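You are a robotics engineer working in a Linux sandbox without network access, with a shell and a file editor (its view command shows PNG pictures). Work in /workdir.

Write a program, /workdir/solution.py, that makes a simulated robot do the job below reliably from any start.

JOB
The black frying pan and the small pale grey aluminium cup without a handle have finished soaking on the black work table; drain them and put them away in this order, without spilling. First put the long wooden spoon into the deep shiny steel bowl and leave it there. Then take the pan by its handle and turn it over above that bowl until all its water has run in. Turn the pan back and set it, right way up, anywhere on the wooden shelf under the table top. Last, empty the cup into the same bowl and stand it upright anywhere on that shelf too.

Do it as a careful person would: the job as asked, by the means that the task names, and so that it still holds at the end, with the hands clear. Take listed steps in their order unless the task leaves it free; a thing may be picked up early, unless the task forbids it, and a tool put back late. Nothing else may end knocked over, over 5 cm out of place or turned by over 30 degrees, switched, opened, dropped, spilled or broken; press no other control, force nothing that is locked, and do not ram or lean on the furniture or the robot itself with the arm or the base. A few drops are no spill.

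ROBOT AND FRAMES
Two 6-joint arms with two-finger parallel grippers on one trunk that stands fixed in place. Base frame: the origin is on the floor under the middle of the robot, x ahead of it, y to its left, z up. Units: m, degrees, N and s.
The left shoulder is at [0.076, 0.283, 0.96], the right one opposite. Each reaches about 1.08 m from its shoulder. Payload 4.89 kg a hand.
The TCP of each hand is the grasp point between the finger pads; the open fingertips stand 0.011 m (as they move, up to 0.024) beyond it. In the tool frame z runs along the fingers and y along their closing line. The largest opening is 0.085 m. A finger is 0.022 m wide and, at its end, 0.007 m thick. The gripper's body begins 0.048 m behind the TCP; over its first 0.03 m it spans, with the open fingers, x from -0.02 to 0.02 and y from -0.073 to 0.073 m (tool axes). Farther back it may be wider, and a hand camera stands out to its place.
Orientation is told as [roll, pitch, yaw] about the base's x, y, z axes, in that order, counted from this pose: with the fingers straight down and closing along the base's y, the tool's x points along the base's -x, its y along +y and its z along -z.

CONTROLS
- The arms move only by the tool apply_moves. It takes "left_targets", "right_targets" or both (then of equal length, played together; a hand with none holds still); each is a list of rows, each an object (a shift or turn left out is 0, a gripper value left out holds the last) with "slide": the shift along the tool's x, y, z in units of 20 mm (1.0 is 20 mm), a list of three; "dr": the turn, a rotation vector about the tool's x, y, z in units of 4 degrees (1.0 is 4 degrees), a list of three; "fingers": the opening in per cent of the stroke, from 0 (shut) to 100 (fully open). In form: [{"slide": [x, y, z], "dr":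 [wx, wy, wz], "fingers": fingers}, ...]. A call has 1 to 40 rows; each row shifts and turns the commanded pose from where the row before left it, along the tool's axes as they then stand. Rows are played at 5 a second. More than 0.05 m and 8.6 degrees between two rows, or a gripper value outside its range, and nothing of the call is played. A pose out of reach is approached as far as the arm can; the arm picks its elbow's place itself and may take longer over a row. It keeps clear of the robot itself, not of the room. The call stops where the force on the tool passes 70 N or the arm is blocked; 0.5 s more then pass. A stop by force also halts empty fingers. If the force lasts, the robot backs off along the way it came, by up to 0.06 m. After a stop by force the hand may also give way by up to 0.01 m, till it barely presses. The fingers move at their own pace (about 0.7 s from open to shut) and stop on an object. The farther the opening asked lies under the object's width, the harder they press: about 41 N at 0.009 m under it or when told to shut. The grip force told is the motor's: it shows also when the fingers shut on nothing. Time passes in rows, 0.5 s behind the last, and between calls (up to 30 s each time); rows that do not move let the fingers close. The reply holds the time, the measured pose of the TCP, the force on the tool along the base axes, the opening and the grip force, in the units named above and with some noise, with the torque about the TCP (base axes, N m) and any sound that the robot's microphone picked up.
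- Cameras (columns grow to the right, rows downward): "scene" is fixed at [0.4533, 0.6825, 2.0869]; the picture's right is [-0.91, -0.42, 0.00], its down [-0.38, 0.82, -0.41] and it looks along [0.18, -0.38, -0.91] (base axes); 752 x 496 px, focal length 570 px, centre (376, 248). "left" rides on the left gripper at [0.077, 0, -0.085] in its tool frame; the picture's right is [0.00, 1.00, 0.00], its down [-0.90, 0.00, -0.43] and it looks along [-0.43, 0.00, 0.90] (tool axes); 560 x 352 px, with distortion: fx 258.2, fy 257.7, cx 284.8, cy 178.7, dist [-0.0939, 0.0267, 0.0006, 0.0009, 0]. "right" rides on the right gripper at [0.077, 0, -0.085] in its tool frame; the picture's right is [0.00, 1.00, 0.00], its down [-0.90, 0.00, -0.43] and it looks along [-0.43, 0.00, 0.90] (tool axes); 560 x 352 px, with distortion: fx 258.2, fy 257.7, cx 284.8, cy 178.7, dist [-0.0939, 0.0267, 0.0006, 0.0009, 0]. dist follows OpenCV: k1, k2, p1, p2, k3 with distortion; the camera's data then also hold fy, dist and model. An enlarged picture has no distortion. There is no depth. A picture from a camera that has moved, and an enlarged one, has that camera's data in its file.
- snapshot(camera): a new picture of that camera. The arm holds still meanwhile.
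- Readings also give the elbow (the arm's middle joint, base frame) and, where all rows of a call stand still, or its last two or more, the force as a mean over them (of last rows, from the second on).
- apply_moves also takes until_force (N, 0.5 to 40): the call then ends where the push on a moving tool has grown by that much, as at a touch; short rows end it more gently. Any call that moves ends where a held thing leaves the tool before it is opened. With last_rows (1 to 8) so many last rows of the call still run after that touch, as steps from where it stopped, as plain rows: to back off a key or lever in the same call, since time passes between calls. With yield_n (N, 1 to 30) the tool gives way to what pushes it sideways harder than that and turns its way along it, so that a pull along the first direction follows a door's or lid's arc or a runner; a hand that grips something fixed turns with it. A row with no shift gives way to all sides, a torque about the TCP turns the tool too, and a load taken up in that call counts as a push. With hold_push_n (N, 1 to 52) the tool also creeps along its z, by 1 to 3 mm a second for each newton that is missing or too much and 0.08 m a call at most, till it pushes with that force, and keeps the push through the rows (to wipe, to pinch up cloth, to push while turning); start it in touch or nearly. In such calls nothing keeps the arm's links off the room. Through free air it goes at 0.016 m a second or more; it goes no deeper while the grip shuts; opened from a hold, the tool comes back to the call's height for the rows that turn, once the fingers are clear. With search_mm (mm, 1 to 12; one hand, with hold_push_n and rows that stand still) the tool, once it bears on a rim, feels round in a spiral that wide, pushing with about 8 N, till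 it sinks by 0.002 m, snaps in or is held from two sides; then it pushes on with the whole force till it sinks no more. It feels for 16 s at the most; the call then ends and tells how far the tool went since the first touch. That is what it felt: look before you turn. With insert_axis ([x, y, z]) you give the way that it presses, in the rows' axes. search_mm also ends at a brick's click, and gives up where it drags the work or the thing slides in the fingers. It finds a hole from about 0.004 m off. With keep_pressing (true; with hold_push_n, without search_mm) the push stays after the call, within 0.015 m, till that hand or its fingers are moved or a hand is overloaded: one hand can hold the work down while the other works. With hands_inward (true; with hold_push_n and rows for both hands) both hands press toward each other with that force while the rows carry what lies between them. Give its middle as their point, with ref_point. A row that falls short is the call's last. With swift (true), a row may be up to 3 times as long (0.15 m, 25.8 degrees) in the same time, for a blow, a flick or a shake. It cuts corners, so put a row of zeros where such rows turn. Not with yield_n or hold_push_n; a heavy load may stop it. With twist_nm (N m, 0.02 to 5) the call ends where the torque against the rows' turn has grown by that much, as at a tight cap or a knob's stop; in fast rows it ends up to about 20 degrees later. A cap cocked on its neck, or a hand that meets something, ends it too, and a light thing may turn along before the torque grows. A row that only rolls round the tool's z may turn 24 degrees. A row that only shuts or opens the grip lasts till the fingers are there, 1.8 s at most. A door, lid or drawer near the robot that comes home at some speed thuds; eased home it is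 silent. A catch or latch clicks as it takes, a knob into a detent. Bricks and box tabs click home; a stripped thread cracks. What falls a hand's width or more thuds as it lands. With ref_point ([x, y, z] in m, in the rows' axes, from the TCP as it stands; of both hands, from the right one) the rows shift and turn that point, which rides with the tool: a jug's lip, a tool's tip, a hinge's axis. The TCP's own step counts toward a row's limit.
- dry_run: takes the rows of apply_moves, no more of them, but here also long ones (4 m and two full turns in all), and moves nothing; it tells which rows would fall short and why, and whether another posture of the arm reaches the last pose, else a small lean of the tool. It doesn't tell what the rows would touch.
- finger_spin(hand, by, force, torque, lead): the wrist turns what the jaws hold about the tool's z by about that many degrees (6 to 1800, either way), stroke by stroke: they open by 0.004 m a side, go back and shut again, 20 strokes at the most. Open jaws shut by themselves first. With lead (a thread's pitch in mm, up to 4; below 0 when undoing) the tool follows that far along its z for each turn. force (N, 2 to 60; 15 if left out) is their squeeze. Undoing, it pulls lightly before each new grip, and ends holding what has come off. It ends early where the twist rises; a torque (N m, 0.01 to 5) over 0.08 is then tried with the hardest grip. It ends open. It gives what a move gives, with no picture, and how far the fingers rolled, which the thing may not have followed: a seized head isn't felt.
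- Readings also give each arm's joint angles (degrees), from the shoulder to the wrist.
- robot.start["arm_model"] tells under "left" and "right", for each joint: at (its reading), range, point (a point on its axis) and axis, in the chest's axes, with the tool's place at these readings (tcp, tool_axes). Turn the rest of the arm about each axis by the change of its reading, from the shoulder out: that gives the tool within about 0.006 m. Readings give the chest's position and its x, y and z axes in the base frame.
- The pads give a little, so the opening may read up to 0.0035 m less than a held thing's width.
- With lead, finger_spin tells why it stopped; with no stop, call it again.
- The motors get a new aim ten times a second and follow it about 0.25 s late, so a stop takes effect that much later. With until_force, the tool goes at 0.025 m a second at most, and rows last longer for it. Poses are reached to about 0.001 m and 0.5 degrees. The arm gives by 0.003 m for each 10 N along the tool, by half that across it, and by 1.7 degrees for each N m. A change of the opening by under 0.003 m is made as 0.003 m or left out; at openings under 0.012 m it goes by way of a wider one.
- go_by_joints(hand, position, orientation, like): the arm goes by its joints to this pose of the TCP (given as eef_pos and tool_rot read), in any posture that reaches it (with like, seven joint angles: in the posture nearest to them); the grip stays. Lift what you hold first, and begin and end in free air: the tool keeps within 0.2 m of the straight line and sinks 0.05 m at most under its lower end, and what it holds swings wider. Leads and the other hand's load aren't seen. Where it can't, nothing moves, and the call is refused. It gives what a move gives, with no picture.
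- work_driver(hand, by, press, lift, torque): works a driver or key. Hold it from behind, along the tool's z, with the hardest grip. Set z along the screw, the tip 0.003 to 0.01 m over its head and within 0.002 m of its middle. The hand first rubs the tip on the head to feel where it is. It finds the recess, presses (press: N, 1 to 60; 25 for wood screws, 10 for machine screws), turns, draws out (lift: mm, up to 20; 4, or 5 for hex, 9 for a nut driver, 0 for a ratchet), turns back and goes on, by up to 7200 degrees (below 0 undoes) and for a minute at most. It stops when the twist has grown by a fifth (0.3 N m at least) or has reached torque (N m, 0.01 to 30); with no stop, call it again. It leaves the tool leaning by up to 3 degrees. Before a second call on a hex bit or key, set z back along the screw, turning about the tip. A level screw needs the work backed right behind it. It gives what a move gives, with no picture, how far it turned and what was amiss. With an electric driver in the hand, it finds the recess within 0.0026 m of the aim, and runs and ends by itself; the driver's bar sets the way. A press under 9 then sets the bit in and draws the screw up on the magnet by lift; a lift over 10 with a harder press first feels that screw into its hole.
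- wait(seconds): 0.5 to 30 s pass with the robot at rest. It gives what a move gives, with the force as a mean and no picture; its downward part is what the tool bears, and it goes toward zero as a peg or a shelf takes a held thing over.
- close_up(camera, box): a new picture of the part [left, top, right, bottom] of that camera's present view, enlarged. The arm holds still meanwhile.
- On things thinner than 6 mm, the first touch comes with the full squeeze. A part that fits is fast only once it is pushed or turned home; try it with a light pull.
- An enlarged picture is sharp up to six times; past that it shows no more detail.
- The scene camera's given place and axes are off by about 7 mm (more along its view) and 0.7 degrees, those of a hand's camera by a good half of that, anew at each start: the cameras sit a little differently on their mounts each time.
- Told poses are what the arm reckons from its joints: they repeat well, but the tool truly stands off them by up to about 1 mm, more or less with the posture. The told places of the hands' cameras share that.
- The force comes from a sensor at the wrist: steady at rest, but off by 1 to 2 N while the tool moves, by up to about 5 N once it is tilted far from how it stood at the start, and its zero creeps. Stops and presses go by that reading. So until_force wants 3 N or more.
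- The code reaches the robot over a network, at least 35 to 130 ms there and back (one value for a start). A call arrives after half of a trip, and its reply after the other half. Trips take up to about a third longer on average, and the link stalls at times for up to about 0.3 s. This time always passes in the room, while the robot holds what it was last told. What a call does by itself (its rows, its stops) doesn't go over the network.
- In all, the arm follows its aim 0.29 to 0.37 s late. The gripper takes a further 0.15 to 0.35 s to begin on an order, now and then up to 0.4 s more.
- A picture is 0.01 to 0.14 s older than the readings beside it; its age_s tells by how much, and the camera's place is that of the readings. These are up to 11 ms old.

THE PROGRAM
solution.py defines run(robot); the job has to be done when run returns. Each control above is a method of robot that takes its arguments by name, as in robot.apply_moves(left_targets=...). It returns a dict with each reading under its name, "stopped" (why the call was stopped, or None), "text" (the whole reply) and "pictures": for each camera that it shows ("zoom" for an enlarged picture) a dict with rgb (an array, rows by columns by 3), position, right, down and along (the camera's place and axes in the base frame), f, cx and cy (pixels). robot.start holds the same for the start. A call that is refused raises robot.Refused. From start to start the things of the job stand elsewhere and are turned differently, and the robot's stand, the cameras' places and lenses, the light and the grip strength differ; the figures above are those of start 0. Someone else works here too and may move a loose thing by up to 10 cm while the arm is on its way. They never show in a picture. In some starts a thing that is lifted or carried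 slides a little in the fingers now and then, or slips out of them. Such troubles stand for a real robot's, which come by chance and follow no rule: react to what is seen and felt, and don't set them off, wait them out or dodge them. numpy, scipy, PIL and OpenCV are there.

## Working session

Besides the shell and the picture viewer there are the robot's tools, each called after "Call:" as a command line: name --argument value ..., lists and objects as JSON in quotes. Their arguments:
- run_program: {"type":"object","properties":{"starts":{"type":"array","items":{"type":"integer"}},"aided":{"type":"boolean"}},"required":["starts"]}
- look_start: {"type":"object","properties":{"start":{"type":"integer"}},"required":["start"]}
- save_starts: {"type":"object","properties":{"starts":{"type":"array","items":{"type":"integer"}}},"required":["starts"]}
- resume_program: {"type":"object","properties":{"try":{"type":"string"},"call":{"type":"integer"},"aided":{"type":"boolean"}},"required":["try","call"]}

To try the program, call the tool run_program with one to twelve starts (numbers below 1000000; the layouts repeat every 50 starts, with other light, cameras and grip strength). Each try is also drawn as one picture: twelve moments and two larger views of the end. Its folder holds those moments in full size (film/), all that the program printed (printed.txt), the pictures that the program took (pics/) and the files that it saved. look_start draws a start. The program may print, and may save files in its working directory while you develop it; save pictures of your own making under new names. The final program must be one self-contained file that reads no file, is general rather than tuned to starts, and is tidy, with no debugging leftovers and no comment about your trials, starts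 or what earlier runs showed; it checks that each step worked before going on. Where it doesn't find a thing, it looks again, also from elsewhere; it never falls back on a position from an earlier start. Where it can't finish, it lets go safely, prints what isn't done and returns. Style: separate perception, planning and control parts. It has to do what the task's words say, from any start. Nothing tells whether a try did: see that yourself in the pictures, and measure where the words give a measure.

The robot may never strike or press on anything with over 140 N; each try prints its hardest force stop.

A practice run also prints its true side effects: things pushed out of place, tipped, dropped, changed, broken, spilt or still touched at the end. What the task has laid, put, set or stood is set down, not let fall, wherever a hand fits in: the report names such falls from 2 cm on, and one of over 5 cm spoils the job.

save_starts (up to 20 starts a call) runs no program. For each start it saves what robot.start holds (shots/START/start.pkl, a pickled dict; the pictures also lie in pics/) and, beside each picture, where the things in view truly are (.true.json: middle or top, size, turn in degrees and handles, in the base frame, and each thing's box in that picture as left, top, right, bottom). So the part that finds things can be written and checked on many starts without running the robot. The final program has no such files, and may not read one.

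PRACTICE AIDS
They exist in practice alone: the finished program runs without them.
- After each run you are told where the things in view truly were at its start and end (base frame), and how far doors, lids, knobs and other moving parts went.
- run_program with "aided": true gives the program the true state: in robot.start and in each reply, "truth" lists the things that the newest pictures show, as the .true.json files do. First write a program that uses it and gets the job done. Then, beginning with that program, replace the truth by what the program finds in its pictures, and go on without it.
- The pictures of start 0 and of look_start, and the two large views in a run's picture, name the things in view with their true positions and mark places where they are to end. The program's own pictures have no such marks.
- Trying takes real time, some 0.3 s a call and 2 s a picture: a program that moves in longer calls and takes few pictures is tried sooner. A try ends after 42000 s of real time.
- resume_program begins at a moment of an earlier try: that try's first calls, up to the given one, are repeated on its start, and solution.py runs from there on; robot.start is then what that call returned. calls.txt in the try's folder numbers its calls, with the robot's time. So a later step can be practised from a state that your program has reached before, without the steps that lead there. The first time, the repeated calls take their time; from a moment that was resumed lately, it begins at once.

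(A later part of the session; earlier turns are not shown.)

```bash
cd /workdir; cat src/a_head.py src/c_model.py
```

```text
"""Put the spoon into the bowl, drain the pan and the cup into it and stand both on the shelf.

The pan is too heavy for one pinch: it is slid round on the table till both hands reach its handle.
Parts: geometry, perception, planning, control, and the job that joins them.
Poses are 4 x 4 matrices in the base frame; lengths are in m and angles in degrees.
"""
from contextlib import contextmanager
from dataclasses import dataclass
from itertools import islice, product

import cv2
import numpy as np
from scipy.interpolate import BSpline, PchipInterpolator
from scipy.ndimage import gaussian_filter1d, map_coordinates
from scipy.optimize import least_squares
from scipy.spatial.transform import Rotation

# Measures of the furniture and of the things. A vessel's frame lies in the middle of its rim, z up,
# the pan's x along its handle. The spoon's frame lies at the tip of its head, x along its shaft.
TABLE_TOP, TABLE_THICKNESS = 0.928, 0.04
SHELF_TOP, SHELF_THICKNESS = 0.425, 0.03
SPOON_LENGTH, SPOON_RADIUS = 0.299, 0.006
HANDLE_END, HANDLE_SLOPE = 0.316, 12.0
BOTH = LEFT, RIGHT = 'left', 'right'
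SCENE = 'scene'
STROKE = 0.085


@dataclass(frozen=True)
class Vessel:
    name: str
    radius: float
    foot_radius: float
    height: float


PAN = Vessel('pan', 0.140, 0.100, 0.048)
BOWL = Vessel('bowl', 0.085, 0.035, 0.101)
CUP = Vessel('cup', 0.042, 0.020, 0.080)


class Trouble(Exception):
    """A step that can't be done."""


# ================================================================================================
# Geometry
# ================================================================================================
X, Y, Z = np.eye(3)
FINGERS_DOWN = np.diag([-1.0, 1.0, -1.0, 1.0])
inverse = np.linalg.inv


def shift(x=0.0, y=0.0, z=0.0):
    """Pose of a shift; arrays give arrays of poses."""
    offset = np.stack(np.broadcast_arrays(x, y, z), -1)
    pose = np.tile(np.eye(4), offset.shape[:-1] + (1, 1))
    pose[..., :3, 3] = offset
    return pose


def turn(axis, degrees):
    """Pose of a turn about a unit axis; an array of angles gives an array of poses."""
    return spin(np.multiply.outer(np.radians(degrees), axis))


def spin(rotation_vector):
    pose = np.tile(np.eye(4), np.shape(rotation_vector)[:-1] + (1, 1))
    pose[..., :3, :3] = Rotation.from_rotvec(rotation_vector).as_matrix()
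    return pose


CAMERA = shift(0.077, 0, -0.085) @ turn(Y, -25.5) @ turn(Z, 90)


def place(pose):
    return pose[..., :3, 3]


def heading(pose):
    return np.degrees(np.arctan2(pose[..., 1, 0], pose[..., 0, 0]))


def moved(pose, offset):
    """The pose shifted along the base axes."""
    return shift(*offset) @ pose


def carry_points(poses, points):
    return points @ np.swapaxes(poses[..., :3, :3], -1, -2) + poses[..., None, :3, 3]


def unit(vectors):
    return vectors / np.linalg.norm(vectors, axis=-1, keepdims=True)


def ring(radius, z=0.0, count=24):
    angle = np.linspace(0, 2 * np.pi, count, endpoint=False)
    return np.c_[radius * np.cos(angle), radius * np.sin(angle), np.full(count, z)]


def handle_point(reach):
    """Point on the handle's axis at this distance from the pan's middle, in the pan's frame."""
    return np.array([reach, 0, 0.003 + (reach - 0.185) * np.tan(np.radians(HANDLE_SLOPE))])


def steps(poses):
    """Shifts and rotation vectors (degrees) from each pose to the next, in the axes of the former."""
    change = inverse(poses[:-1]) @ poses[1:]
    return place(change), np.degrees(Rotation.from_matrix(change[:, :3, :3]).as_rotvec())


def difference(a, b):
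    """Distance and angle between two poses."""
    return tuple(np.linalg.norm(part) for part in steps(np.array([a, b])))


def displacement(vessel, a, b):
    """How far a vessel lies from one pose to the other, at its middle or at its handle."""
    points = np.array([(0, 0, 0), handle_point(0.2) * (vessel is PAN)])
    return np.linalg.norm(carry_points(a, points) - carry_points(b, points), axis=1).max()


def standing(vessel, pose):
    """The vessel upright on the table or the shelf, whichever lies under this pose."""
    x, y, z = place(pose)
    return shift(x, y, vessel.height + (TABLE_TOP if z > TABLE_TOP else SHELF_TOP)) @ turn(Z, heading(pose))


def straight(start, end):
    """Path from one pose to another. A path maps fractions from 0 to 1 to poses."""
    turn_by = Rotation.from_matrix(end[:3, :3] @ start[:3, :3].T).as_rotvec()

    def path(fractions):
        poses = spin(np.outer(fractions, turn_by)) @ start
        poses[:, :3, 3] = place(start) + np.outer(fractions, place(end) - place(start))
        return poses
    return path


def curve(corners):
    """Function of fractions that runs from the first row to the last and rounds the rows between."""
    degree = min(2, len(corners) - 1)
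    knots = np.r_[[0.0] * degree, np.linspace(0, 1, len(corners) - degree + 1), [1.0] * degree]
    return BSpline(knots, np.array(corners, float), degree)


def rounded(corners):
    """Path along corners of (x, y, z, heading, pitch, roll)."""
    line = curve(corners)

    def path(fractions):
        x, y, z, angle, pitch, roll = line(fractions).T
        return shift(x, y, z) @ turn(Z, angle) @ turn(Y, pitch) @ turn(X, roll)
    return path


def corner(pose, near=0.0):
    """A pose as a corner, with the heading that lies within half a turn of near."""
    roll, pitch, angle = Rotation.from_matrix(pose[:3, :3]).as_euler('xyz', degrees=True)
    return np.r_[place(pose), (angle - near + 180) % 360 - 180 + near, pitch, roll]


def holding(path, grips):
    """The motion (a path for each hand) that takes a gripped thing along a path."""
    return {side: lambda fractions, grip=grip: path(fractions) @ grip for side, grip in grips.items()}


def sampled(path, count=12):
    return path(np.linspace(0, 1, count))


# ================================================================================================
# Planning: the arm and the room
# ================================================================================================
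def dot(a, b):
    return (a * b).sum(-1)


def beads(start, end, radius, count):
    """Spheres (middle, radius) that fill a link."""
    return [(start + (end - start) * k, radius) for k in np.linspace(0, 1, count)]


def joined(links, *names):
    """The spheres of several links as (middles for each pose, radii)."""
    return np.concatenate([links[name][0] for name in names], 1), np.concatenate([links[name][1] for name in names])


def sphere_gap(a, b):
    squares = dot(a[0], a[0])[:, :, None] + dot(b[0], b[0])[:, None] - 2 * a[0] @ np.swapaxes(b[0], 1, 2)
    return (np.sqrt(np.abs(squares)) - a[1][:, None] - b[1]).min((1, 2))


class ArmModel:
    """Closed-form kinematics of an arm (elbow up) and its links as spheres. The right arm mirrors the left."""
    JOINTS = [0, 1, 3, 4, 5, 6]
    GRIPPER = np.array([(0, y * side, z, radius) for side in (1, -1) for y, z, radius
                        in ((0.02, 0, 0.018), (0.028, -0.028, 0.018), (0.044, -0.058, 0.021), (0.042, -0.085, 0.02))]
                       + [(0.08, 0, -0.097, 0.027), (-0.042, 0, -0.102, 0.022)]
                       + [(0, 0, z, 0.04) for z in np.linspace(-0.105, -0.3, 6)])

    def __init__(self, start, side):
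        model = start['arm_model'][LEFT]
        self.flipped = False
        self.mirror = np.diag([1.0, 1.0 if side == LEFT else -1.0, 1.0, 1.0])
        points = np.array(model['point'])[self.JOINTS]
        axes = np.array(model['axis'])[self.JOINTS]
        self.limits = np.array(model['range'])[self.JOINTS]
        self.base = points[0] + start['chest position']
        flat = points - np.outer((points - points[0]) @ axes[1], axes[1])
        self.upper, self.fore = np.linalg.norm(np.diff(flat[1:4], axis=0), axis=1)
        self.aside = (points[0] - points[4]) @ axes[1]
        self.wrist = (points[5] - points[4]) @ axes[4]
        self.hand = np.linalg.norm(points[4] + self.wrist * axes[4] - model['tcp'])

    def frames(self, joints):
        """The arm plane's normal, the elbow, the forearm's end in the wrist's plane, and the wrist's axis."""
        pan, lift, bend, pitch = np.radians(joints[:, :4]).T
        ahead = np.c_[np.cos(pan), -np.sin(pan), 0 * pan]

        def leaning(angle):
            return ahead * np.sin(angle)[:, None] + Z * np.cos(angle)[:, None]
        normal = np.cross(Z, ahead)
        elbow = self.base + self.upper * leaning(lift)
        joint = elbow + self.fore * leaning(lift + bend) - self.aside * normal
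        return normal, elbow, joint, leaning(lift + bend - pitch + np.pi / 2)

    def tool_poses(self, joints):
        normal, _, joint, axis = self.frames(joints)
        swing, roll = np.radians(joints[:, 4:5]), np.radians(joints[:, 5:6])
        along = -normal * np.cos(swing) - np.cross(axis, normal) * np.sin(swing)
        across = -axis * np.cos(roll) + np.cross(along, axis) * np.sin(roll)
        poses = shift(*(joint + self.wrist * axis + self.hand * along).T)
        poses[:, :3, :3] = np.stack([across, np.cross(along, across), along], -1)
        return self.mirror @ poses @ self.mirror

    def joints(self, poses):
        """Joint angles for an array of tool poses; a pose out of reach gets a straight elbow."""
        poses = self.mirror @ poses @ self.mirror
        along, across = poses[:, :3, 2], poses[:, :3, 0]
        reach = place(poses) - self.hand * along - self.base
        azimuth = np.arctan2(reach[:, 1], reach[:, 0])
        azimuth += np.arcsin(np.minimum(self.aside / np.hypot(reach[:, 0], reach[:, 1]), 1))
        ahead = np.c_[np.cos(azimuth), np.sin(azimuth), 0 * azimuth]
        normal = np.cross(Z, ahead)
        swing = np.arccos(np.clip(-dot(along, normal), -0.999999, 0.999999)) * (-1 if self.flipped else 1)
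        axis = np.cross(along, normal) / np.sin(swing)[:, None]
        out, up = dot(reach - self.wrist * axis, ahead), reach[:, 2] - self.wrist * axis[:, 2]
        cosine = (out ** 2 + up ** 2 - self.upper ** 2 - self.fore ** 2) / (2 * self.upper * self.fore)
        bend = np.arccos(np.clip(cosine, -1, 1))
        lift = np.arctan2(out, up) - np.arctan2(self.fore * np.sin(bend), self.upper + self.fore * np.cos(bend))
        pitch = lift + bend + np.pi / 2 - np.arctan2(dot(axis, ahead), axis[:, 2])
        roll = np.arctan2(dot(np.cross(axis, across), along), -dot(axis, across))
        joints = np.degrees(np.c_[-azimuth, lift, bend, pitch, swing, roll])
        middle = self.limits.mean(1)
        joints[0] = (joints[0] - middle + 180) % 360 - 180 + middle
        return np.degrees(np.unwrap(np.radians(joints), axis=0))

    def links(self, joints, poses):
        normal, elbow, joint, axis = (vectors @ self.mirror[:3, :3] for vectors in self.frames(joints))
        fore_end, centre = joint + self.aside * normal, joint + self.wrist * axis
        base = np.broadcast_to(self.base @ self.mirror[:3, :3], elbow.shape)
        links = {
            'base': beads(base, base - 0.14 * Z, 0.07, 3),
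            'upper': beads(base - 0.138 * normal, elbow - 0.138 * normal, 0.055, 7)
            + beads(elbow - 0.16 * normal, elbow + 0.01 * normal, 0.06, 4),
            'fore': beads(elbow, fore_end, 0.042, 9),
            'wrist': beads(fore_end + 0.02 * normal, joint, 0.042, 4) + beads(joint - 0.02 * axis, centre, 0.042, 3),
        }
        links = {name: (np.stack([s[0] for s in spheres], 1), np.array([s[1] for s in spheres]))
                 for name, spheres in links.items()}
        return {**links, 'hand': (carry_points(poses, self.GRIPPER[:, :3]), self.GRIPPER[:, 3])}


def box(low, high):
    """Obstacles are functions that give the distance of points from them."""
    def distance(points):
        out = np.maximum(np.array(low) - points, points - np.array(high))
        return np.linalg.norm(np.maximum(out, 0), axis=-1) + np.minimum(out.max(-1), 0)
    return distance


def drum(rim, radius):
    """An upright cylinder that ends at the given middle of its rim."""
    def distance(points):
        out = np.stack([np.linalg.norm(points[..., :2] - rim[:2], axis=-1) - radius,
                        np.maximum(points[..., 2] - rim[2], rim[2] - 0.1 - points[..., 2])], -1)
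        return np.linalg.norm(np.maximum(out, 0), axis=-1) + np.minimum(out.max(-1), 0)
    return distance


def rod(start, end, radius):
    def distance(points):
        part = np.clip((points - start) @ (end - start) / np.sum((end - start) ** 2), 0, 1)
        return np.linalg.norm(points - start - part[..., None] * (end - start), axis=-1) - radius
    return distance


def body(vessel):
    """Points on the outside of a vessel, in its frame."""
    middle = (vessel.radius + vessel.foot_radius) / 2
    return np.vstack([ring(vessel.radius), ring(middle + 0.005, -vessel.height / 2),
                      ring(vessel.foot_radius, -vessel.height), ring(vessel.foot_radius / 2, -vessel.height, 8)])


def outline(vessel):
    handle = [handle_point(reach) for reach in np.linspace(0.17, HANDLE_END, 5) if vessel is PAN]
    return np.vstack([body(vessel), *handle])


class Room:
    """What is known to stand about, and how much room a motion of the arms leaves."""
    METRES_PER_DEGREE = 0.002

    def __init__(self, arms, hands):
        self.arms, self.hands = arms, hands
        self.obstacles = {'stand': box([-0.14, -0.52, 0.0], [0.15, 0.52, 0.8])}

    def add_table(self, edge):
        """Only the front strip counts as free: low things stand behind it, and tall ones farther back."""
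        self.obstacles['table'] = box([edge, -2, TABLE_TOP - TABLE_THICKNESS], [2, 2, TABLE_TOP])
        self.obstacles['low things'] = box([edge + 0.28, -2, TABLE_TOP], [2, 2, TABLE_TOP + 0.09])
        self.obstacles['tall things'] = box([edge + 0.49, -2, TABLE_TOP], [2, 2, TABLE_TOP + 0.45])

    def add_shelf(self, shelf):
        self.obstacles['shelf'] = box([shelf.front, -2, 0], [2, 2, SHELF_TOP])
        self.obstacles['right leg'] = box([shelf.front - 0.04, -2, 0], [2, shelf.right, TABLE_TOP - 0.08])
        self.obstacles['left leg'] = box([shelf.front - 0.04, shelf.left, 0], [2, 2, TABLE_TOP - 0.08])
        for number, (low, high) in enumerate(shelf.taken):
            self.obstacles[f'shelf thing {number}'] = box([*low, SHELF_TOP], [*high, SHELF_TOP + 0.15])

    def add_vessel(self, vessel, pose):
        wall = drum(place(pose), vessel.radius)
        handle = rod(*carry_points(pose, np.array([handle_point(PAN.radius), handle_point(HANDLE_END)])), 0.015)
        self.obstacles[vessel.name] = (lambda p: np.minimum(wall(p), handle(p))) if vessel is PAN else wall

    def add_spoon(self, pose):
        self.obstacles['spoon'] = rod(place(pose), place(pose @ shift(SPOON_LENGTH)), SPOON_RADIUS)

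    def distance(self, points, ignore=()):
        return min(distance(points).min() for name, distance in self.obstacles.items() if name not in ignore)

    def margins(self, moves, load=None, ignore=(), load_ignores=()):
        """Room left by joints, links and load at each step. Moves are tool poses by side; other arms stand still."""
        obstacles = {name: distance for name, distance in self.obstacles.items() if name not in ignore}
        result, links = {}, {}
        for side, arm in self.arms.items():
            poses = moves.get(side, self.hands[side][None])
            joints = arm.joints(poses)
            links[side] = own = arm.links(joints, poses)
            if side not in moves:
                continue
            to_limit = np.minimum(joints - arm.limits[:, 0], arm.limits[:, 1] - joints).min(1)
            to_singular = np.minimum(90 - np.abs(np.abs(joints[:, 4]) - 90), joints[:, 2]) - 10
            result[side, 'joints'] = np.minimum(to_limit, to_singular) * self.METRES_PER_DEGREE
            result[side, 'itself'] = np.minimum(sphere_gap(own['hand'], own['fore']), sphere_gap(
                joined(own, 'wrist', 'hand'), joined(own, 'base', 'upper')))
            points, radii = joined(own, 'upper', 'fore', 'wrist', 'hand')
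            for name, distance in obstacles.items():
                result[side, name] = (distance(points) - radii).min(1)
        result[LEFT, RIGHT] = sphere_gap(*(joined(own, *own) for own in links.values()))
        if load is not None:
            for name in obstacles.keys() - set(load_ignores):
                result['load', name] = obstacles[name](load).min(1)
            for side, own in links.items():
                parts = joined(own, 'base', 'upper', 'fore', *(() if side in moves else ('wrist', 'hand')))
                result['load', side] = sphere_gap((load[:, ::2], np.zeros(load[:, ::2].shape[1])), parts)
        return result

    def margin(self, moves, load=None, ignore=(), load_ignores=()):
        return least(self.margins(moves, load, ignore, load_ignores))
```

```bash
cd /workdir; cat src/d_plan.py
```

```text
# ================================================================================================
# Planning: grips and motions. A grip is the tool's pose in the frame of the thing it holds.
# ================================================================================================
NEEDED, AMPLE = 0.008, 0.04
STAND_OFF, OVER_HANDLE, OVER_SPOT = 0.07, 0.15, 0.04
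# How far the corners of a path may shift and turn, relative to each other.
LEVEL, ANY_WAY = np.array([1, 1, 1, 200, 0, 0]), np.array([1, 1, 1, 200, 100, 100])
SPOON_BALANCE, SPOON_RISE, OVER_SPOON = 0.135, 0.14, 0.13
SPOON_LEAN, SPOON_REST = 50.0, 41.5
# By tilt: how high the lip must be over the bowl's rim for the vessel and the hands to clear it,
# and after how many seconds each tilt is reached, so that the water runs in a thin, even stream.
LIP_OVER_BOWL = {PAN: PchipInterpolator((0, 20, 40, 90, 140), (0.076, 0.052, 0.03, 0.028, 0.04)),
                 CUP: PchipInterpolator((0, 45, 60, 90, 140), (0.1, 0.07, 0.062, 0.048, 0.048))}
TILT_TIMES = {PAN: ((0, 10, 20, 26, 36, 60, 140), (0, 1.8, 5, 6.6, 8.4, 11, 17)),
              CUP: ((0, 20, 50, 85, 140), (0, 1.4, 3.4, 5.6, 8.2))}


def least(margins, only=None):
    return min(room.min() for parts, room in margins.items() if only is None or only in parts)


def easing(margins):
    """A row for each kind of margin along a way. A tight start doesn't count against the way out of it."""
    rows = np.array(list(margins.values()))
    return rows + np.maximum(0.012 - rows[:, :1], 0) * np.maximum(np.linspace(1, -3, rows.shape[1]), 0)


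def best(what, options, margin, cost=lambda option: 0.0, needed=NEEDED, ample=AMPLE):
    """The option that leaves most room, up to an ample margin, at least cost."""
    chosen, score = None, -np.inf
    for option in sorted(options, key=cost):
        if ample - cost(option) <= score:
            break
        room = margin(option)
        if room >= needed and min(room, ample) - cost(option) > score:
            chosen, score = option, min(room, ample) - cost(option)
    if chosen is None:
        raise Trouble(f'there is no room to {what}')
    return chosen


def eased(what, sketches, freedom, margins):
    """The corners of a way that leaves room: the most promising sketch, with its inner corners shifted as needed."""
    def rooms(corners):
        return easing(margins(corners))

    def lack(corners):
        return np.maximum(AMPLE - rooms(corners), 0).ravel()

    def roomy(corners, wanted):
        """Whether the way leaves this much, as far as its ends allow."""
        rows = rooms(corners)
        fractions = np.linspace(0, 1, rows.shape[1])
        ends = np.minimum(rows[:, :1] + 0.06 * fractions, rows[:, -1:] + 0.06 * fractions[::-1])
        return rows.min() > NEEDED and np.all(rows > np.minimum(wanted, np.minimum(ends, rows[:, [0, -1]].max(1)[:, None]) - 0.003))

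    def shifted(values, corners):
        return corners + np.pad(values.reshape(len(corners) - 2, -1) * freedom, ((1, 1), (0, 0)))
    results = []
    for corners in sorted(np.array(sketches, float), key=lambda corners: np.sum(lack(corners) ** 2))[:3]:
        if not roomy(corners, 0.032):
            values = least_squares(lambda values: np.r_[lack(shifted(values, corners)) ** 1.5, 0.004 * values],
                                   np.zeros(corners[1:-1].size), x_scale=0.05, max_nfev=20, ftol=0.01).x
            corners = shifted(values, corners)
        if roomy(corners, 0.022):
            return corners
        results.append(corners)
    return best(what, results, lambda corners: rooms(corners).min(), lambda corners: np.sum(lack(corners) ** 2))


def spoon_grips(spoon):
    """From above at its point of balance, so that it has no urge to swing, with the fingertips clear of the table."""
    tools = [spoon @ shift(SPOON_BALANCE) @ turn(Y, lean) @ turn(Z, flip) @ FINGERS_DOWN @ shift(z=-0.006)
             for lean, flip in product((25, 10), (180, 0))]
    return [inverse(spoon) @ tool @ shift(z=min(0, place(tool)[2] - TABLE_TOP - 0.028)) for tool in tools]


def pan_pinch(lean):
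    """From above on the handle. It can't bear the pan, but slides and turns it on the table."""
    return shift(*handle_point(0.18)) @ turn(Y, -lean) @ turn(Z, 180) @ FINGERS_DOWN


def handle_grip(reach, slant, roll):
    handle = shift(*handle_point(reach)) @ turn(Y, -HANDLE_SLOPE)
    return handle @ turn(X, roll) @ turn(Z, slant) @ turn(Y, -90) @ turn(Z, -90) @ shift(z=-0.005)


# The left jaws shut from above and below near the pan, the right ones from both sides at the handle's end.
PAN_GRIPS = {LEFT: handle_grip(0.175, -70, 0), RIGHT: handle_grip(0.297, 25, 90)}
# From the side, camera on top, where the cup's wall is steep and still narrow enough for the jaws.
CUP_GRIP = shift(z=0.045 - CUP.height) @ turn(Y, -75) @ turn(Z, 180) @ FINGERS_DOWN @ shift(z=-0.005)


def cup_pinch(angle, flip):
    """From above on the cup's wall."""
    return turn(Z, angle) @ shift(CUP.radius - 0.002) @ turn(Y, 7) @ turn(Z, 90 + flip) @ FINGERS_DOWN @ shift(z=0.004)


def looking(target, distance, way, dip, roll=180.0):
    """Tool pose whose camera has the target in the part of its picture that the fingers leave free."""
    camera = shift(*target) @ turn(Z, way - 90) @ turn(X, -90 - dip) @ shift(z=-distance) @ turn(Z, roll) @ turn(X, -9)
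    return camera @ inverse(CAMERA)


def spoon_in_bowl(bowl, angle, lean):
    """The spoon with its tip just over the bowl's bottom."""
    return shift(*place(bowl)) @ turn(Z, angle) @ shift(-0.032, 0, 0.012 - BOWL.height) @ turn(Y, -lean)


def pan_in_hands(pan, hands_then, hands_now):
    """Where the pan is now, by how the line through both hands has shifted and turned since they gripped it."""
    carried = hands_now[LEFT] @ inverse(hands_then[LEFT])
    pivot = place(hands_now[LEFT])
    twist = np.cross(unit(place(carried @ hands_then[RIGHT]) - pivot), unit(place(hands_now[RIGHT]) - pivot))
    return shift(*pivot) @ spin(twist) @ shift(*-pivot) @ carried @ pan


@dataclass(frozen=True)
class Pour:
    """A vessel's turn about its lip, which stays low over the bowl's middle."""
    vessel: Vessel
    lip: float       # the way from the lip to the vessel's middle, counted from its heading
    first: float     # its heading while level
    last: float      # its heading from a tilt of 120 degrees on
    tilt: float      # the farthest tilt

    def poses(self, bowl, tilts):
        tilts = np.asarray(tilts, float)
        way = np.interp(tilts, (0, 120), (self.first, self.last)) + self.lip
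        lip = shift(*place(bowl)) @ turn(Z, way) @ shift(0.005, 0, LIP_OVER_BOWL[self.vessel](tilts))
        return lip @ turn(Y, -tilts) @ shift(self.vessel.radius) @ turn(Z, -self.lip)

    def tilts(self, rate):
        """The tilts at this many steps a second, with a gentle start and end."""
        angles, times = TILT_TIMES[self.vessel]
        tilts = PchipInterpolator(times, angles)(np.arange(0, np.interp(self.tilt, angles, times), 1 / rate))
        return gaussian_filter1d(np.r_[[0.0] * 3, tilts, [self.tilt] * 5], 1.5, mode='nearest')


class Planner:
    """Chooses among ways to do each step by the room that they leave."""

    def __init__(self, start, hands):
        self.arms = {side: ArmModel(start, side) for side in BOTH}
        self.room = Room(self.arms, hands)
        self.hands, self.edge, self.shelf = hands, None, None

    @contextmanager
    def wrist_flipped(self):
        """Plan for the left arm's other posture, in which its camera stays on top of a level hand."""
        before, self.arms[LEFT].flipped = self.arms[LEFT].flipped, True
        try:
            yield
        finally:
            self.arms[LEFT].flipped = before

    def carrying_margins(self, vessel, grips, poses, ignore=(), load_ignores=()):
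        return self.room.margins({side: poses @ grip for side, grip in grips.items()},
                                 carry_points(poses, outline(vessel)), (vessel.name, *ignore), load_ignores)

    def transit(self, side, goal, load=None, ignore=()):
        """Motion in which the joints turn evenly: over the things or round the table's edge, and well clear of the other arm."""
        arm, start = self.arms[side], self.hands[side]

        def margins(corners):
            poses = arm.tool_poses(sampled(curve(corners), 30))
            rooms = self.room.margins({side: poses}, None if load is None else carry_points(poses, load), ignore)
            return {**rooms, BOTH: 0.4 * rooms[BOTH] + 0.004}
        ways = [[moved(start, rise * Z), moved(goal, rise * Z)] for rise in (0.0, 0.1, 0.2)]
        if min(place(start)[2], place(goal)[2]) < TABLE_TOP:
            ways += [[moved(pose, [self.edge - 0.12 - place(pose)[0], aside, 0.05]) for pose in (start, goal)]
                     for aside in (0.0, 0.2, -0.2)]
        sketches = [[arm.joints(pose[None])[0] for pose in (start, *way, goal)] for way in ways]
        line = curve(eased(f'move the {side} arm', sketches, 150.0, margins))
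        return {side: lambda fractions: arm.tool_poses(line(fractions))}

    def viewpoints(self, side, target, distance, dips=(75, 55)):
        """Poses to look at a place from, the nearest first and each from another side."""
        arm = self.arms[side]
        now, rated = arm.joints(self.hands[side][None]), []
        for way, dip, roll in product(range(-90, 91, 30), dips, range(0, 360, 45)):
            pose = looking(target, distance, way, dip, roll)[None]
            sight = np.linspace(place(pose[0] @ CAMERA), target, 20)
            if self.room.margin({side: pose}) > 0.025 and self.room.obstacles['table'](sight).min() > 0.01:
                rated.append((np.linalg.norm(arm.joints(pose) - now) + 2 * abs(dip - dips[0]), way, pose[0]))
        while rated:
            _, way, pose = min(rated, key=lambda entry: entry[0])
            rated = [entry for entry in rated if abs(entry[1] - way) > 45]
            yield pose

    def lookout(self, bowl):
        """Pose from which the right hand watches the bowl, out of the left arm's way."""
        def pose(option):
            return looking(place(bowl) - 0.05 * Y, *option)
        return pose(best('watch the bowl', product((0.58, 0.68), (75, 60), (44, 36), (180, 135, 225)),
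                         lambda option: self.room.margin({RIGHT: pose(option)[None]}),
                         lambda option: 0.02 * option[0] - 1e-4 * (option[1] + option[2] - abs(option[3] - 180) / 9)))

    def route(self, what, vessel, grips, sketches, freedom, load_ignores):
        """Path of a carried vessel."""
        return rounded(eased(what, sketches, freedom, lambda corners: self.carrying_margins(
            vessel, grips, sampled(rounded(corners), 6 * len(corners)), (), load_ignores)))

    def pour_margins(self, pour, grips, bowl):
        poses = pour.poses(bowl, np.linspace(0, pour.tilt, 12))
        if pour.vessel is PAN:
            poses = np.concatenate([[moved(poses[0], OVER_SPOON * Z)], poses])
        with self.wrist_flipped():
            return self.carrying_margins(pour.vessel, grips, poses, ('pan',), ('bowl',))

    def pan_pour(self, grips, bowl):
        """The lip lies between the pan's nose and its side; the nearer the nose, the less the grips bear."""
        options = [Pour(PAN, *values) for values in product((46, 53, 60), (232, 240, 248), (280, 290, 300), (132, 120, 105))]
        return best('turn the pan over', options, lambda pour: least(self.pour_margins(pour, grips, bowl)),
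                    lambda pour: pour.lip * 6e-4 - pour.tilt * 4e-4 + (pour.last - pour.first) * 5e-5, 0.012, 0.02)

    def spoon_place(self, spoon, grips, places):
        """One of the grips, and the way that the spoon is to lean in the bowl: out of the pan's way and not over the cup."""
        bowl, free = places[BOWL], {}
        pour, (pinch, slide) = self.pan_pour(PAN_GRIPS, bowl), self.pan_slide(places)
        for angle in np.arange(20.0, 91, 10):
            self.room.add_spoon(spoon_in_bowl(bowl, angle, SPOON_REST))
            rooms = self.pour_margins(pour, PAN_GRIPS, bowl), self.sliding_margins(pinch, slide), self.lifting_margins(slide([1])[0])
            free[angle] = min(*(least(margins, 'spoon') for margins in rooms),
                              0.01 + self.room.obstacles['spoon'](place(places[CUP]) + 0.1 * Z) / 4)
        del self.room.obstacles['spoon']

        def margin(option):
            ends, grip = (spoon, spoon_in_bowl(bowl, option[1], SPOON_LEAN)), grips[option[0]]
            poses = np.array([spoon @ grip @ shift(z=-SPOON_RISE),
                              *(moved(end, rise * Z) @ grip for end in ends for rise in (0, SPOON_RISE))])
            return min(self.room.margin({LEFT: poses}, ignore=('pan', 'bowl', 'table', 'low things')), free[option[1]])
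        number, angle = best('lean the spoon in the bowl', product(range(len(grips)), free), margin,
                             lambda option: abs(option[1] - 50) * 1e-4 + option[0] * 2e-3, ample=0.025)
        return grips[number], angle

    def lifting_margins(self, pan):
        """Room for both hands to come at the handle of a pan that stands here, and to raise it."""
        poses = shift(z=np.array([0, 0.05, 0.1, 0.15])) @ pan
        moves = {side: np.concatenate([[pan @ grip @ shift(z=-STAND_OFF)], poses @ grip]) for side, grip in PAN_GRIPS.items()}
        with self.wrist_flipped():
            return self.room.margins(moves, carry_points(np.concatenate([[pan], poses]), outline(PAN)), ('pan',), ('table',))

    def sliding_margins(self, pinch, path):
        return self.carrying_margins(PAN, {LEFT: pinch}, sampled(path, 20), ('low things',), ('table', 'tall things'))

    def pan_slide(self, places):
        """Grip and path to slide the pan clear of the bowl and the cup and turn its handle out over the table's edge."""
        start = corner(places[PAN], -70)
        x, clear = self.edge + PAN.foot_radius - 0.01, max(place(places[vessel])[1] + vessel.radius for vessel in (BOWL, CUP))

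        def at(y, angle):
            return np.array([x, y, start[2], angle, 0, 0])

        def goal_margin(goal):
            margins = self.lifting_margins(rounded([goal, goal])([0])[0])
            return min(least(margins), least(margins, 'load') - 0.02)
        goals = [at(clear + PAN.radius + gap, angle) for gap in np.arange(0.03, 0.35, 0.04) for angle in range(-145, -109, 5)]
        turning = max(start[1], clear + HANDLE_END + 0.04) if start[3] > -110 else start[1]
        goal = best('turn the pan', goals, goal_margin, lambda goal: abs(goal[1] - turning) * 0.03)
        way = turning - start[1]
        path = rounded([start, at(start[1] + 0.1 * way, start[3]), at(start[1] + 0.5 * way, start[3] - 12),
                        at(turning, min(start[3] - 45, -45)), at(turning, -110), goal] if start[3] > -90 else [start, goal])

        def lean_margin(lean):
            above = places[PAN] @ pan_pinch(lean) @ shift(z=-OVER_HANDLE)
            return min(easing(self.sliding_margins(pan_pinch(lean), path)).min(),
                       least(self.room.margins({LEFT: above[None]}), 'joints'))
        lean = best('slide the pan', (11, 20, 30, 40, 0), lean_margin, lambda lean: abs(lean - 11) * 1e-3, 0.004, 0.025)
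        return pan_pinch(lean), path

    def pan_to_bowl(self, grips, start, goal):
        """Level path from just over the table to a place high over the goal, passing above the spoon."""
        start, goal = corner(start, 240), corner(goal, 240)
        up = np.r_[start[:2], goal[2], start[3:]]
        return self.route('carry the pan to the bowl', PAN, grips, [[start, (start + 3 * up) / 4, (up + goal) / 2, goal]],
                          LEVEL, ('table',))

    def shelf_spot(self, vessel, grips, headings):
        """Where the vessel is to stand on the shelf, as a corner."""
        def margin(spot):
            poses = sampled(rounded([spot, spot + [0, 0, 0.04, 0, 0, 0], spot + [-0.1, 0, 0.05, 0, 0, 0]]), 3)
            leaving = {side: poses[:1] @ grip @ shift(z=-STAND_OFF) for side, grip in grips.items()}
            return min(least(self.carrying_margins(vessel, grips, poses, (), ('shelf',))),
                       self.room.margin(leaving, ignore=(vessel.name,)))
        x = self.shelf.front + vessel.foot_radius + (0.025 if vessel is PAN else 0.045)
        spots = [np.array([x, y, SHELF_TOP + vessel.height, angle, 0, 0]) for angle in headings
                 for y in np.arange(self.shelf.right + vessel.radius, self.shelf.left - vessel.radius, 0.025)]
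        return best(f'stand the {vessel.name} on the shelf', spots, margin, lambda spot: 0.003 * spot[1], 0.004)

    def shelf_route(self, vessel, grips, start, spot, gates, freedom):
        """Path from over the bowl through one of the gates before the table's edge to just over the spot on the shelf."""
        start, goal = corner(start, spot[3]), spot + [0, 0, OVER_SPOT, 0, 0, 0]
        heights = (start[2], TABLE_TOP + 0.03, TABLE_TOP - 0.14)
        sketches = [[start, *(np.insert(gate, 2, z) for z in heights), goal + [-0.2, 0, 0.15, 0, 0, 0],
                     goal + [-0.08, 0, 0.03, 0, 0, 0], goal] for gate in gates]
        return self.route(f'bring the {vessel.name} to the shelf', vessel, grips, sketches, freedom, ())

    def pan_to_shelf(self, grips, start):
        spot = self.shelf_spot(PAN, grips, np.arange(200.0, 236, 5))
        gates = [(self.edge - 0.19, y, angle, -10, -10) for y, angle in ((0.15, 230), (0.3, 245), (0.4, 260), (0.5, 275))]
        return self.shelf_route(PAN, grips, start, spot, gates, ANY_WAY)

    def cup_to_shelf(self, grips, start):
        spot = self.shelf_spot(CUP, grips, np.arange(-45.0, 46, 15))
        gates = [(self.edge - 0.11, y, angle, 0, 0) for y, angle in product((-0.1, 0.1, 0.3, 0.6, 0.8), (-60, -20, 20, 60))]
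        return self.shelf_route(CUP, grips, start, spot, gates, LEVEL)

    def cup_approach(self, cup):
        """The heading from which the hand has most room to come at the cup, and that room."""
        def margin(angle):
            grasp = shift(*place(cup)) @ turn(Z, angle) @ CUP_GRIP
            poses = np.array([moved(grasp @ shift(z=-0.11), 0.06 * Z), grasp @ shift(z=-0.06), grasp, moved(grasp, 0.1 * Z)])
            return min(AMPLE, self.room.margin({LEFT: poses}, ignore=('cup', 'table')))
        with self.wrist_flipped():
            angle = max(np.arange(-80.0, 81, 10), key=lambda angle: margin(angle) - abs(angle) * 5e-5)
            return angle, margin(angle)

    def cup_fetch(self, cup, bowl):
        """Pinch for a cup that the hand can't come at from the side, and a place near the table's edge where it can."""
        def spot_margin(spot):
            return min(self.cup_approach(spot)[1], self.room.distance(carry_points(spot, outline(CUP)), ('table', 'cup')) - 0.03)

        def pinch_margin(pinch):
            poses = np.array([moved(pose, rise * Z) for pose in (cup, spot) for rise in (0, 0.12)]) @ pinch
            return self.room.margin({LEFT: poses}, ignore=('cup', 'low things'))
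        spots = [shift(self.edge + 0.1, place(bowl)[1] + aside, place(cup)[2]) @ turn(Z, heading(cup))
                 for aside in (-0.2, -0.26, 0.2, 0.26, 0.32)]
        spot = best('stand the cup in the open', spots, spot_margin, lambda spot: 0.02 * difference(cup, spot)[0])
        return best('pinch the cup', [cup_pinch(*option) for option in product(range(0, 360, 30), (0, 180))], pinch_margin), spot

    def cup_pour(self, grips, start, bowl):
        pours = [Pour(CUP, lip, angle, angle, 125) for lip in (-90, 90) for angle in np.arange(-60.0, 61, 15)]
        return best('empty the cup', pours, lambda pour: least(self.pour_margins(pour, grips, bowl)),
                    lambda pour: abs(pour.first - heading(start)) * 5e-5
                    + 0.05 * difference(start, pour.poses(bowl, [0])[0])[0], 0.005, 0.02)

    def cup_route(self, grips, start, goal):
        """Level path over the things on the table."""
        start, goal, height = corner(start), corner(goal, heading(start)), TABLE_TOP + BOWL.height + CUP.height + 0.03
        up, over = (np.r_[end[:2], height, end[3:]] for end in (start, goal))
        sketches = [[start, up, (up + over) / 2 - [back, 0, 0, 0, 0, 0], over, goal] for back in (0.0, 0.12)]
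        return self.route('carry the cup', CUP, grips, sketches, LEVEL, ('table',))
```

```bash
cd /workdir; cat src/b_perception.py
```

```text
# ================================================================================================
# Perception: the known shape of a thing is laid over the pictures and moved till it fits best
# ================================================================================================
def blurred(image, sigma):
    return cv2.GaussianBlur(image, (0, 0), sigma)


def edge_map(rgb):
    """Strength of edges and thin lines relative to their surroundings, with their direction as a doubled angle."""
    gy, gx = np.gradient(blurred(np.log(rgb.mean(2) + 15), 0.7))
    (gxy, gxx), gyy = np.gradient(2 * gx), np.gradient(2 * gy, axis=0)
    energy = gx ** 2 + gy ** 2 + gxx ** 2 + gyy ** 2 + 2 * gxy ** 2
    directed = np.dstack([gx ** 2 - gy ** 2 + gxx ** 2 - gyy ** 2, 2 * (gx * gy + gxy * (gxx + gyy))])
    return directed / (energy + blurred(energy, 5) + 1e-4)[..., None]


def tints(rgb):
    """Warmth (red over blue) and hue (0 is red, 1 yellow) of colours, whatever their brightness."""
    red, green, blue = np.moveaxis(np.log(blurred(rgb, 0.6) + 8), 2, 0)
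    return red - blue, (green - blue) / np.maximum(red - blue, 0.05)


def wood_map(rgb):
    """How much the colour is that of wood, from 0 to 1."""
    warmth, hue = tints(rgb)
    return np.clip((warmth - 0.15) / 0.35, 0, 1) * np.clip((0.3 - np.abs(hue - 0.57)) / 0.12, 0, 1)


def look_up(image, pixels):
    return cv2.remap(image, pixels, None, cv2.INTER_LINEAR)


def level_grid(xs, ys, z):
    return np.dstack(np.broadcast_arrays(xs[:, None], ys, z))


def told_camera(picture):
    camera = shift(*picture['position'])
    camera[:3, :3] = np.transpose([picture[name] for name in ('right', 'down', 'along')])
    return camera


class View:
    """A picture in which points of the room can be looked up. The error is the camera's pose in its told frame."""

    def __init__(self, picture, error=np.eye(4)):
        self.picture, self.maps = picture, {}
        self.rgb = picture['rgb'].astype(np.float32)
        camera = told_camera(picture) @ error
        self.axes, self.eye = camera[:3, :3].T, place(camera)
        self.free = np.pad(np.ones(np.subtract(self.rgb.shape[:2], 4), np.float32), 2)

    def pixels(self, points):
        local = ((points - self.eye) @ self.axes.T).astype(np.float32)
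        depth = np.maximum(local[..., 2], 0.4 * np.linalg.norm(local, axis=-1))
        x, y = local[..., 0] / depth, local[..., 1] / depth
        k1, k2, p1, p2, k3 = self.picture.get('dist', [0] * 5)
        r2 = x * x + y * y
        gain = 1 + r2 * (k1 + r2 * (k2 + r2 * k3))
        u = self.picture['f'] * (x * gain + 2 * p1 * x * y + p2 * (r2 + 2 * x * x))
        v = self.picture.get('fy', self.picture['f']) * (y * gain + 2 * p2 * x * y + p1 * (r2 + 2 * y * y))
        pixels = np.stack([u + self.picture['cx'], v + self.picture['cy']], -1)
        return np.where(local[..., 2:] > 0, pixels, -1).astype(np.float32)

    def hide(self, points):
        """Leave out the part of the picture that a body with these corners covers."""
        pixels = self.pixels(points)
        if np.all(pixels != -1):
            cv2.fillConvexPoly(self.free, cv2.convexHull(pixels.astype(np.int32)), 0)

    def map(self, kind, blur):
        blur = round(2 * np.clip(blur, 0.5, 10)) / 2
        if (kind, blur) not in self.maps:
            self.maps[kind, blur] = blurred(kind(self.rgb), blur)
        return self.maps[kind, blur]

    def scale(self, points):
        """Pixels to the metre at these points."""
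        return self.picture['f'] / np.linalg.norm(np.reshape(points, (-1, 3))[::7].mean(0) - self.eye)


class HandView(View):
    """A hand camera's picture, less what the hand's own fingers cover."""

    def __init__(self, picture, error, opening):
        super().__init__(picture, error)
        self.tool = told_camera(picture) @ inverse(CAMERA)
        gap, tip = opening / 2, 0.024 - 0.013 * (opening / STROKE) ** 2
        finger = list(product((-0.013, 0.013), (gap - 0.003, gap + 0.011), (tip - 0.045, tip + 0.003)))
        linkage = [*product((-0.016, 0.016), (gap, gap + 0.025), (tip - 0.04,)),
                   *product((-0.02, 0.02), (0.01, 0.075), (-0.06,))]
        for part, side in product((finger, linkage), (1, -1)):
            self.hide(carry_points(self.tool, np.array(part) * (1, side, 1)))


class Edges:
    """A shape of short pieces of edge, from lines given as (points, radii). A radius marks one side of a round rod."""

    def __init__(self, *lines):
        self.ends = np.vstack([points[1:] for points, _ in lines])
        self.middles = np.vstack([(points[1:] + points[:-1]) / 2 for points, _ in lines])
        self.radii = np.concatenate([np.broadcast_to(radii, len(points) - 1) for points, radii in lines])[:, None]

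    def evidence(self, view, poses, slack):
        """For each pose and piece: how well the picture agrees, and whether it shows that place."""
        points = carry_points(poses, self.middles)
        along = carry_points(poses, self.ends) - points
        if self.radii.any():
            points += self.radii * unit(np.cross(along, points - view.eye))
        pixels = view.pixels(points)
        du, dv = np.moveaxis(view.pixels(points + 0.2 * along) - pixels, -1, 0)
        edges = look_up(view.map(edge_map, slack * view.scale(points)), pixels)
        agreement = (edges[..., 0] * (dv * dv - du * du) - edges[..., 1] * 2 * du * dv) / (du * du + dv * dv + 1e-9)
        return agreement, look_up(view.free, pixels)


class Wood:
    """A long wooden shape, from its half widths along its x: wood lies just inside its outline, and none outside."""

    def __init__(self, half_widths, length):
        self.points = np.array([(x, side * y) for x, y in half_widths for side in (1, -1)] + [(0, 0), (length, 0)] * 2)
        self.outward = np.array([(0, side) for _ in half_widths for side in (1, -1)] + [(-1, 0), (1, 0)] * 2)

    def evidence(self, view, poses, slack):
        origins, along = place(poses)[:, None], poses[:, None, :3, 0]
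        across, scale = unit(np.cross(along, origins - view.eye)), view.scale(place(poses @ shift(SPOON_LENGTH / 2)))
        inner, outer = (view.pixels(origins + along * part[:, :1] + across * part[:, 1:]) for part in (
            self.points - 0.003 * self.outward, self.points + max(0.003, 2.5 / scale) * self.outward))
        wood = view.map(wood_map, max(slack, 0.0015) * scale)
        return look_up(wood, inner) - look_up(wood, outer), look_up(view.free, inner)


def circle(radius, count):
    return ring(radius, 0.0, count)[np.arange(count + 1) % count], 0.0


def segment(start, end, count):
    return np.linspace(start, end, count + 1), 0.0


def handle_lines():
    """Both sides of the pan's handle, and the step from its bright neck to its black grip."""
    reaches = np.r_[np.linspace(0.144, 0.165, 5), np.linspace(0.175, 0.305, 14)]
    axis = np.array([handle_point(reach) for reach in reaches])
    radii = np.interp(reaches[1:], (0.165, 0.175, 0.26), (0.0095, 0.012, 0.015))
    return (axis, radii), (axis, -radii), segment(axis[4] + (0, -0.008, 0.006), axis[4] + (0, 0.008, 0.006), 4)


RIM_LINES = {PAN: circle(PAN.radius, 72), BOWL: circle(BOWL.radius - 0.0015, 64), CUP: circle(CUP.radius - 0.0005, 48)}
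RIMS = {vessel: Edges(line) for vessel, line in RIM_LINES.items()}
HANDLE, WHOLE_PAN = Edges(*handle_lines()), Edges(RIM_LINES[PAN], *handle_lines())
SPOON = Wood([(x, 0.024 * np.sqrt(1 - (x / 0.0425 - 1) ** 2)) for x in np.linspace(0.007, 0.078, 8)]
             + [(x, SPOON_RADIUS) for x in np.linspace(0.1, SPOON_LENGTH - 0.007, 12)], SPOON_LENGTH)
LEAST_FIT = {PAN: 0.17, BOWL: 0.23, CUP: 0.3, HANDLE: 0.12, SPOON: 0.3}
# A thing counts as moved when it lies this far from where it was, and it must fit this much better to be taken so.
MOVED, DOUBT = 0.015, 0.06


def match(views, shape, poses, slack=0.0):
    """Mean evidence for the shape at each pose; what is hardly in view scores low."""
    scores = []
    for chunk in np.array_split(poses, len(poses) // 4000 + 1):
        agreement, seen = np.swapaxes([shape.evidence(view, chunk, slack) for view in views], 0, 1)
        scores.append((agreement * seen).sum((0, 2)) / (seen.sum((0, 2)) + 0.3 * seen.shape[2]))
    return np.concatenate(scores)


def climb(score, values, spans, slack):
    """Refine values on ever finer grids. score takes rows of values and the slack (m) that the grid leaves."""
    grid = np.array(list(product((0, -1, 1), repeat=len(values)))) * spans
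    for scale in 0.65 ** np.arange(8):
        for _ in range(3):
            options = values + grid * scale
            choice = score(options, slack * scale).argmax()
            values = options[choice]
            if choice == 0:
                break
    return values, score(values[None], 0.0)[0]


def peaks(options, scores, apart, count):
    """The best few options that lie apart from each other."""
    scores = scores.copy()
    for _ in range(count):
        if np.isfinite(scores.max()):
            option = options[scores.argmax()]
            scores[np.linalg.norm(options[:, :2] - option[:2], axis=1) < apart] = -np.inf
            yield option


def mount_error(view):
    """The error of a hand's camera, told by the pale sides of the open fingers."""
    lines = []
    for side in (1, -1):
        corners = [(0.011, side * (STROKE / 2 + y), z)
                   for y, z in ((0.0014, 0.008), (0.0065, 0.008), (0.0065, -0.0265), (0.0014, -0.0265))]
        lines += [segment(corners[k - 1], corners[k], 3 if k % 2 else 7) for k in range(4)]
    fingers = Edges(*lines)

    def score(errors, slack):
        return fingers.evidence(view, view.tool @ shift(*-errors.T), slack)[0].mean(1)
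    errors = np.array(list(product(*(np.arange(-most, most + 1) * 0.001 for most in (10, 10, 14)))))
    error, fit = climb(score, errors[score(errors, 0.0005).argmax()], 0.0006, 0.0004)
    return inverse(CAMERA) @ shift(*error * (fit > 0.3)) @ CAMERA


def aim_error(view, places):
    """The error of the scene camera, told by the vessels whose places the hands' cameras have measured."""
    camera = told_camera(view.picture)

    def errors(values):
        return spin(np.radians(values[:, :3])) @ shift(z=values[:, 3])

    def score(values, slack):
        changes = camera @ inverse(errors(values)) @ inverse(camera)
        fits = [match([view], shape, changes @ places[vessel], slack) for vessel, shape in {**RIMS, PAN: WHOLE_PAN}.items()]
        return np.mean(fits, axis=0) - values ** 2 @ (0.003, 0.003, 0.005, 20)
    angles = np.arange(-2.1, 2.11, 0.15)
    options = np.array(list(product(angles, angles, (-0.8, 0, 0.8), (0,))))
    values, fit = climb(score, options[score(options, 0.0025).argmax()], (0.1, 0.1, 0.3, 0.008), 0.002)
    aim_error.fit = fit, values
    return errors(values[None])[0]


def find_table_edge(view):
    """Where the black table begins, seen from before and above it."""
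    xs = view.eye[0] + np.arange(-0.05, 0.3, 0.001)
    pixels = view.pixels(level_grid(xs, view.eye[1] + np.linspace(-0.3, 0.3, 120), TABLE_TOP - TABLE_THICKNESS))
    profile = np.median(np.log(look_up(view.rgb, pixels).mean(2) + 15), axis=1)
    fall = np.convolve(profile, np.r_[[-1] * 8, [1] * 8] / 8, 'valid') + np.array(
        [np.median(profile[:k + 8]) - np.median(profile[k + 8:]) for k in range(len(xs) - 15)])
    return xs[fall.argmax() + 8] if fall.max() > 0.5 else None


@dataclass(frozen=True)
class Shelf:
    front: float
    right: float
    left: float
    taken: list      # the near right and far left corners of each thing that stands on it


def find_shelf(view):
    """The bare wood under the table, seen from before and above it."""
    xs, ys = view.eye[0] + np.arange(0.15, 0.7, 0.005), view.eye[1] + np.arange(-0.8, 0.8, 0.005)
    pixels = view.pixels(level_grid(xs, ys, SHELF_TOP))
    rgb = blurred(look_up(view.rgb, pixels), 1)
    (warmth, hue), wooden = tints(rgb), wood_map(rgb) > 0.5
    if wooden.mean() < 0.08:
        return None
    bare = (warmth > np.median(warmth[wooden]) - 0.18) & (np.abs(hue - np.median(hue[wooden])) < 0.13)
    bare = cv2.medianBlur(bare.astype(np.uint8), 5) > 0
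    first = np.argmax(bare.sum(1) > 0.6 * bare.sum(1).max())
    _, parts, stats, _ = cv2.connectedComponentsWithStats(bare[first + 2:first + 12].astype(np.uint8))
    columns = np.flatnonzero((parts == 1 + stats[1:, cv2.CC_STAT_AREA].argmax()).mean(0) > 0.7)[2:-2]
    if len(columns) < 80:
        return None
    blocked = (~bare & (look_up(view.free, pixels) > 0.5))[first + 4:, columns]
    _, _, stats, _ = cv2.connectedComponentsWithStats(blocked.astype(np.uint8))
    taken = [((xs[first + 4 + top], ys[columns[left]]), (2.0, ys[columns[left + width - 1]]))
             for left, top, width, _, area in stats[1:] if area > 30 and width > 3]
    lower_edge = (view.eye[2] - SHELF_TOP + SHELF_THICKNESS) / (view.eye[2] - SHELF_TOP)
    return Shelf(view.eye[0] + (xs[first] - view.eye[0]) * lower_edge, ys[columns[0]], ys[columns[-1]], taken)


def looks_white(views, vessel, pose):
    inside = carry_points(pose, np.vstack([ring(vessel.radius * part, 0.0, 12) for part in (0.3, 0.6, 0.85)]))[None]
    for view in views:
        pixels = view.pixels(inside)
        tones = look_up(view.rgb, pixels).mean(2)[look_up(view.free, pixels) > 0.9]
        if len(tones) > 12 and np.median(tones) > 0.8 * np.percentile(view.rgb.mean(2), 90):
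            return True
    return False


def find_vessel(views, vessel, guess, reach=0.13):
    """Pose of an upright vessel at the height of the guess and at most reach (x, y) from it, or None."""
    def poses(values):
        return shift(values[:, 0], values[:, 1], place(guess)[2]) @ turn(Z, values[:, 2:].sum(1))

    def scorer(shape):
        return lambda values, slack: match(views, shape, poses(values), slack)

    def refined(spot):
        values, fit = climb(scorer(RIMS[vessel]), spot, 0.003, 0.002)
        if vessel is PAN and fit > 0.7 * LEAST_FIT[PAN]:
            turns = np.array([[*values, angle] for angle in range(360)])
            angle = turns[scorer(HANDLE)(turns, 0.002).argmax()]
            values, fit = climb(scorer(WHOLE_PAN), angle, (0.002, 0.002, 0.7), 0.0015)
            fit *= scorer(HANDLE)(values[None], 0.0)[0] > LEAST_FIT[HANDLE]
        pose = poses(values[None])[0]
        fit *= not (vessel is BOWL and looks_white(views, vessel, pose))
        return fit - DOUBT * (difference(guess, pose)[0] > MOVED), pose
    spots = place(guess)[:2] + list(product(*(np.arange(-part, part + 1e-6, 0.005) for part in np.ones(2) * reach)))
    fit, pose = max(map(refined, peaks(spots, scorer(RIMS[vessel])(spots, 0.0025), 0.02, 5)), key=lambda entry: entry[0])
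    find_vessel.fit = fit
    return pose if fit > LEAST_FIT[vessel] else None


def spoon_poses(values):
    """Poses for rows of (x, y, z of its middle, heading, rise of its shaft)."""
    return shift(*values[:, :3].T) @ turn(Z, values[:, 3]) @ turn(Y, -values[:, 4]) @ shift(-SPOON_LENGTH / 2)


def fit_spoon(views, guesses):
    """The pose near one of these that fits the spoon best, or None. Height and rise change only for good reason."""
    def refined(guess):
        def score(values, slack):
            return match(views, SPOON, spoon_poses(values), slack) - np.abs(values - guess) @ (0, 0, 3, 0, 0.006)
        return climb(score, guess, (0.004, 0.004, 0.004, 2, 2), 0.003)
    if not len(guesses):
        return None
    guesses = np.c_[place(guesses @ shift(SPOON_LENGTH / 2)), heading(guesses), np.degrees(np.arcsin(guesses[:, 2, 0]))]
    scores = match(views, SPOON, spoon_poses(guesses), 0.003)
    values, fit = max(map(refined, peaks(guesses, scores, 0.015, 3)), key=lambda entry: entry[1])
    fit_spoon.fit = fit
    return spoon_poses(values[None])[0] if fit > LEAST_FIT[SPOON] else None


def find_lying_spoon(views, middle, reach):
    """The spoon across the pan's rim or on the table, with its middle at most reach (x, y) from this place."""
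    xs, ys = (centre + np.arange(-part, part + 1e-6, 0.005) for centre, part in zip(middle, np.ones(2) * reach))
    spots = []
    for z in (TABLE_TOP + PAN.height + 0.009, TABLE_TOP + 0.008):
        points = level_grid(xs, ys, z)
        thin = np.max([look_up(view.map(wood_map, 0.5) - view.map(wood_map, 0.012 * view.scale(points)), view.pixels(points))
                       for view in views], axis=0)
        spots += list(points[thin > 0.2])
    values = np.array([(*spot, angle, 0) for spot in spots for angle in range(0, 360, 4)])
    return fit_spoon(views, spoon_poses(values)) if spots else None


def find_spoon_in_bowl(views, bowl):
    angles, rises = np.array(list(product(np.arange(0.0, 360, 3), (37, 42, 47)))).T
    spoon = fit_spoon(views, shift(*place(bowl)) @ turn(Z, angles) @ shift(-0.033, 0, 0.012 - BOWL.height) @ turn(Y, -rises))
    tip = None if spoon is None else place(spoon) - place(bowl)
    return spoon if spoon is not None and np.hypot(*tip[:2]) < 0.07 and tip[2] < -0.04 else None


def cup_grip_now(view, tool, grip):
    """The grip as it is after the cup may have slid or swung between the pads."""
    def poses(values):
        return tool @ shift(values[:, 0], 0, values[:, 1]) @ turn(Y, values[:, 2]) @ inverse(grip)

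    def score(values, slack):
        return match([view], RIMS[CUP], poses(values), slack) - np.abs(values) @ (3, 3, 0.003)
    options = np.array(list(product(np.arange(-9, 10) * 0.004, np.arange(-5, 6) * 0.004, np.arange(-12, 13) * 3.0)))
    values, fit = climb(score, options[score(options, 0.002).argmax()], (0.002, 0.002, 1.5), 0.0015)
    cup_grip_now.fit = fit, values
    return inverse(poses(values[None])[0]) @ tool if fit > 0.25 else grip
```

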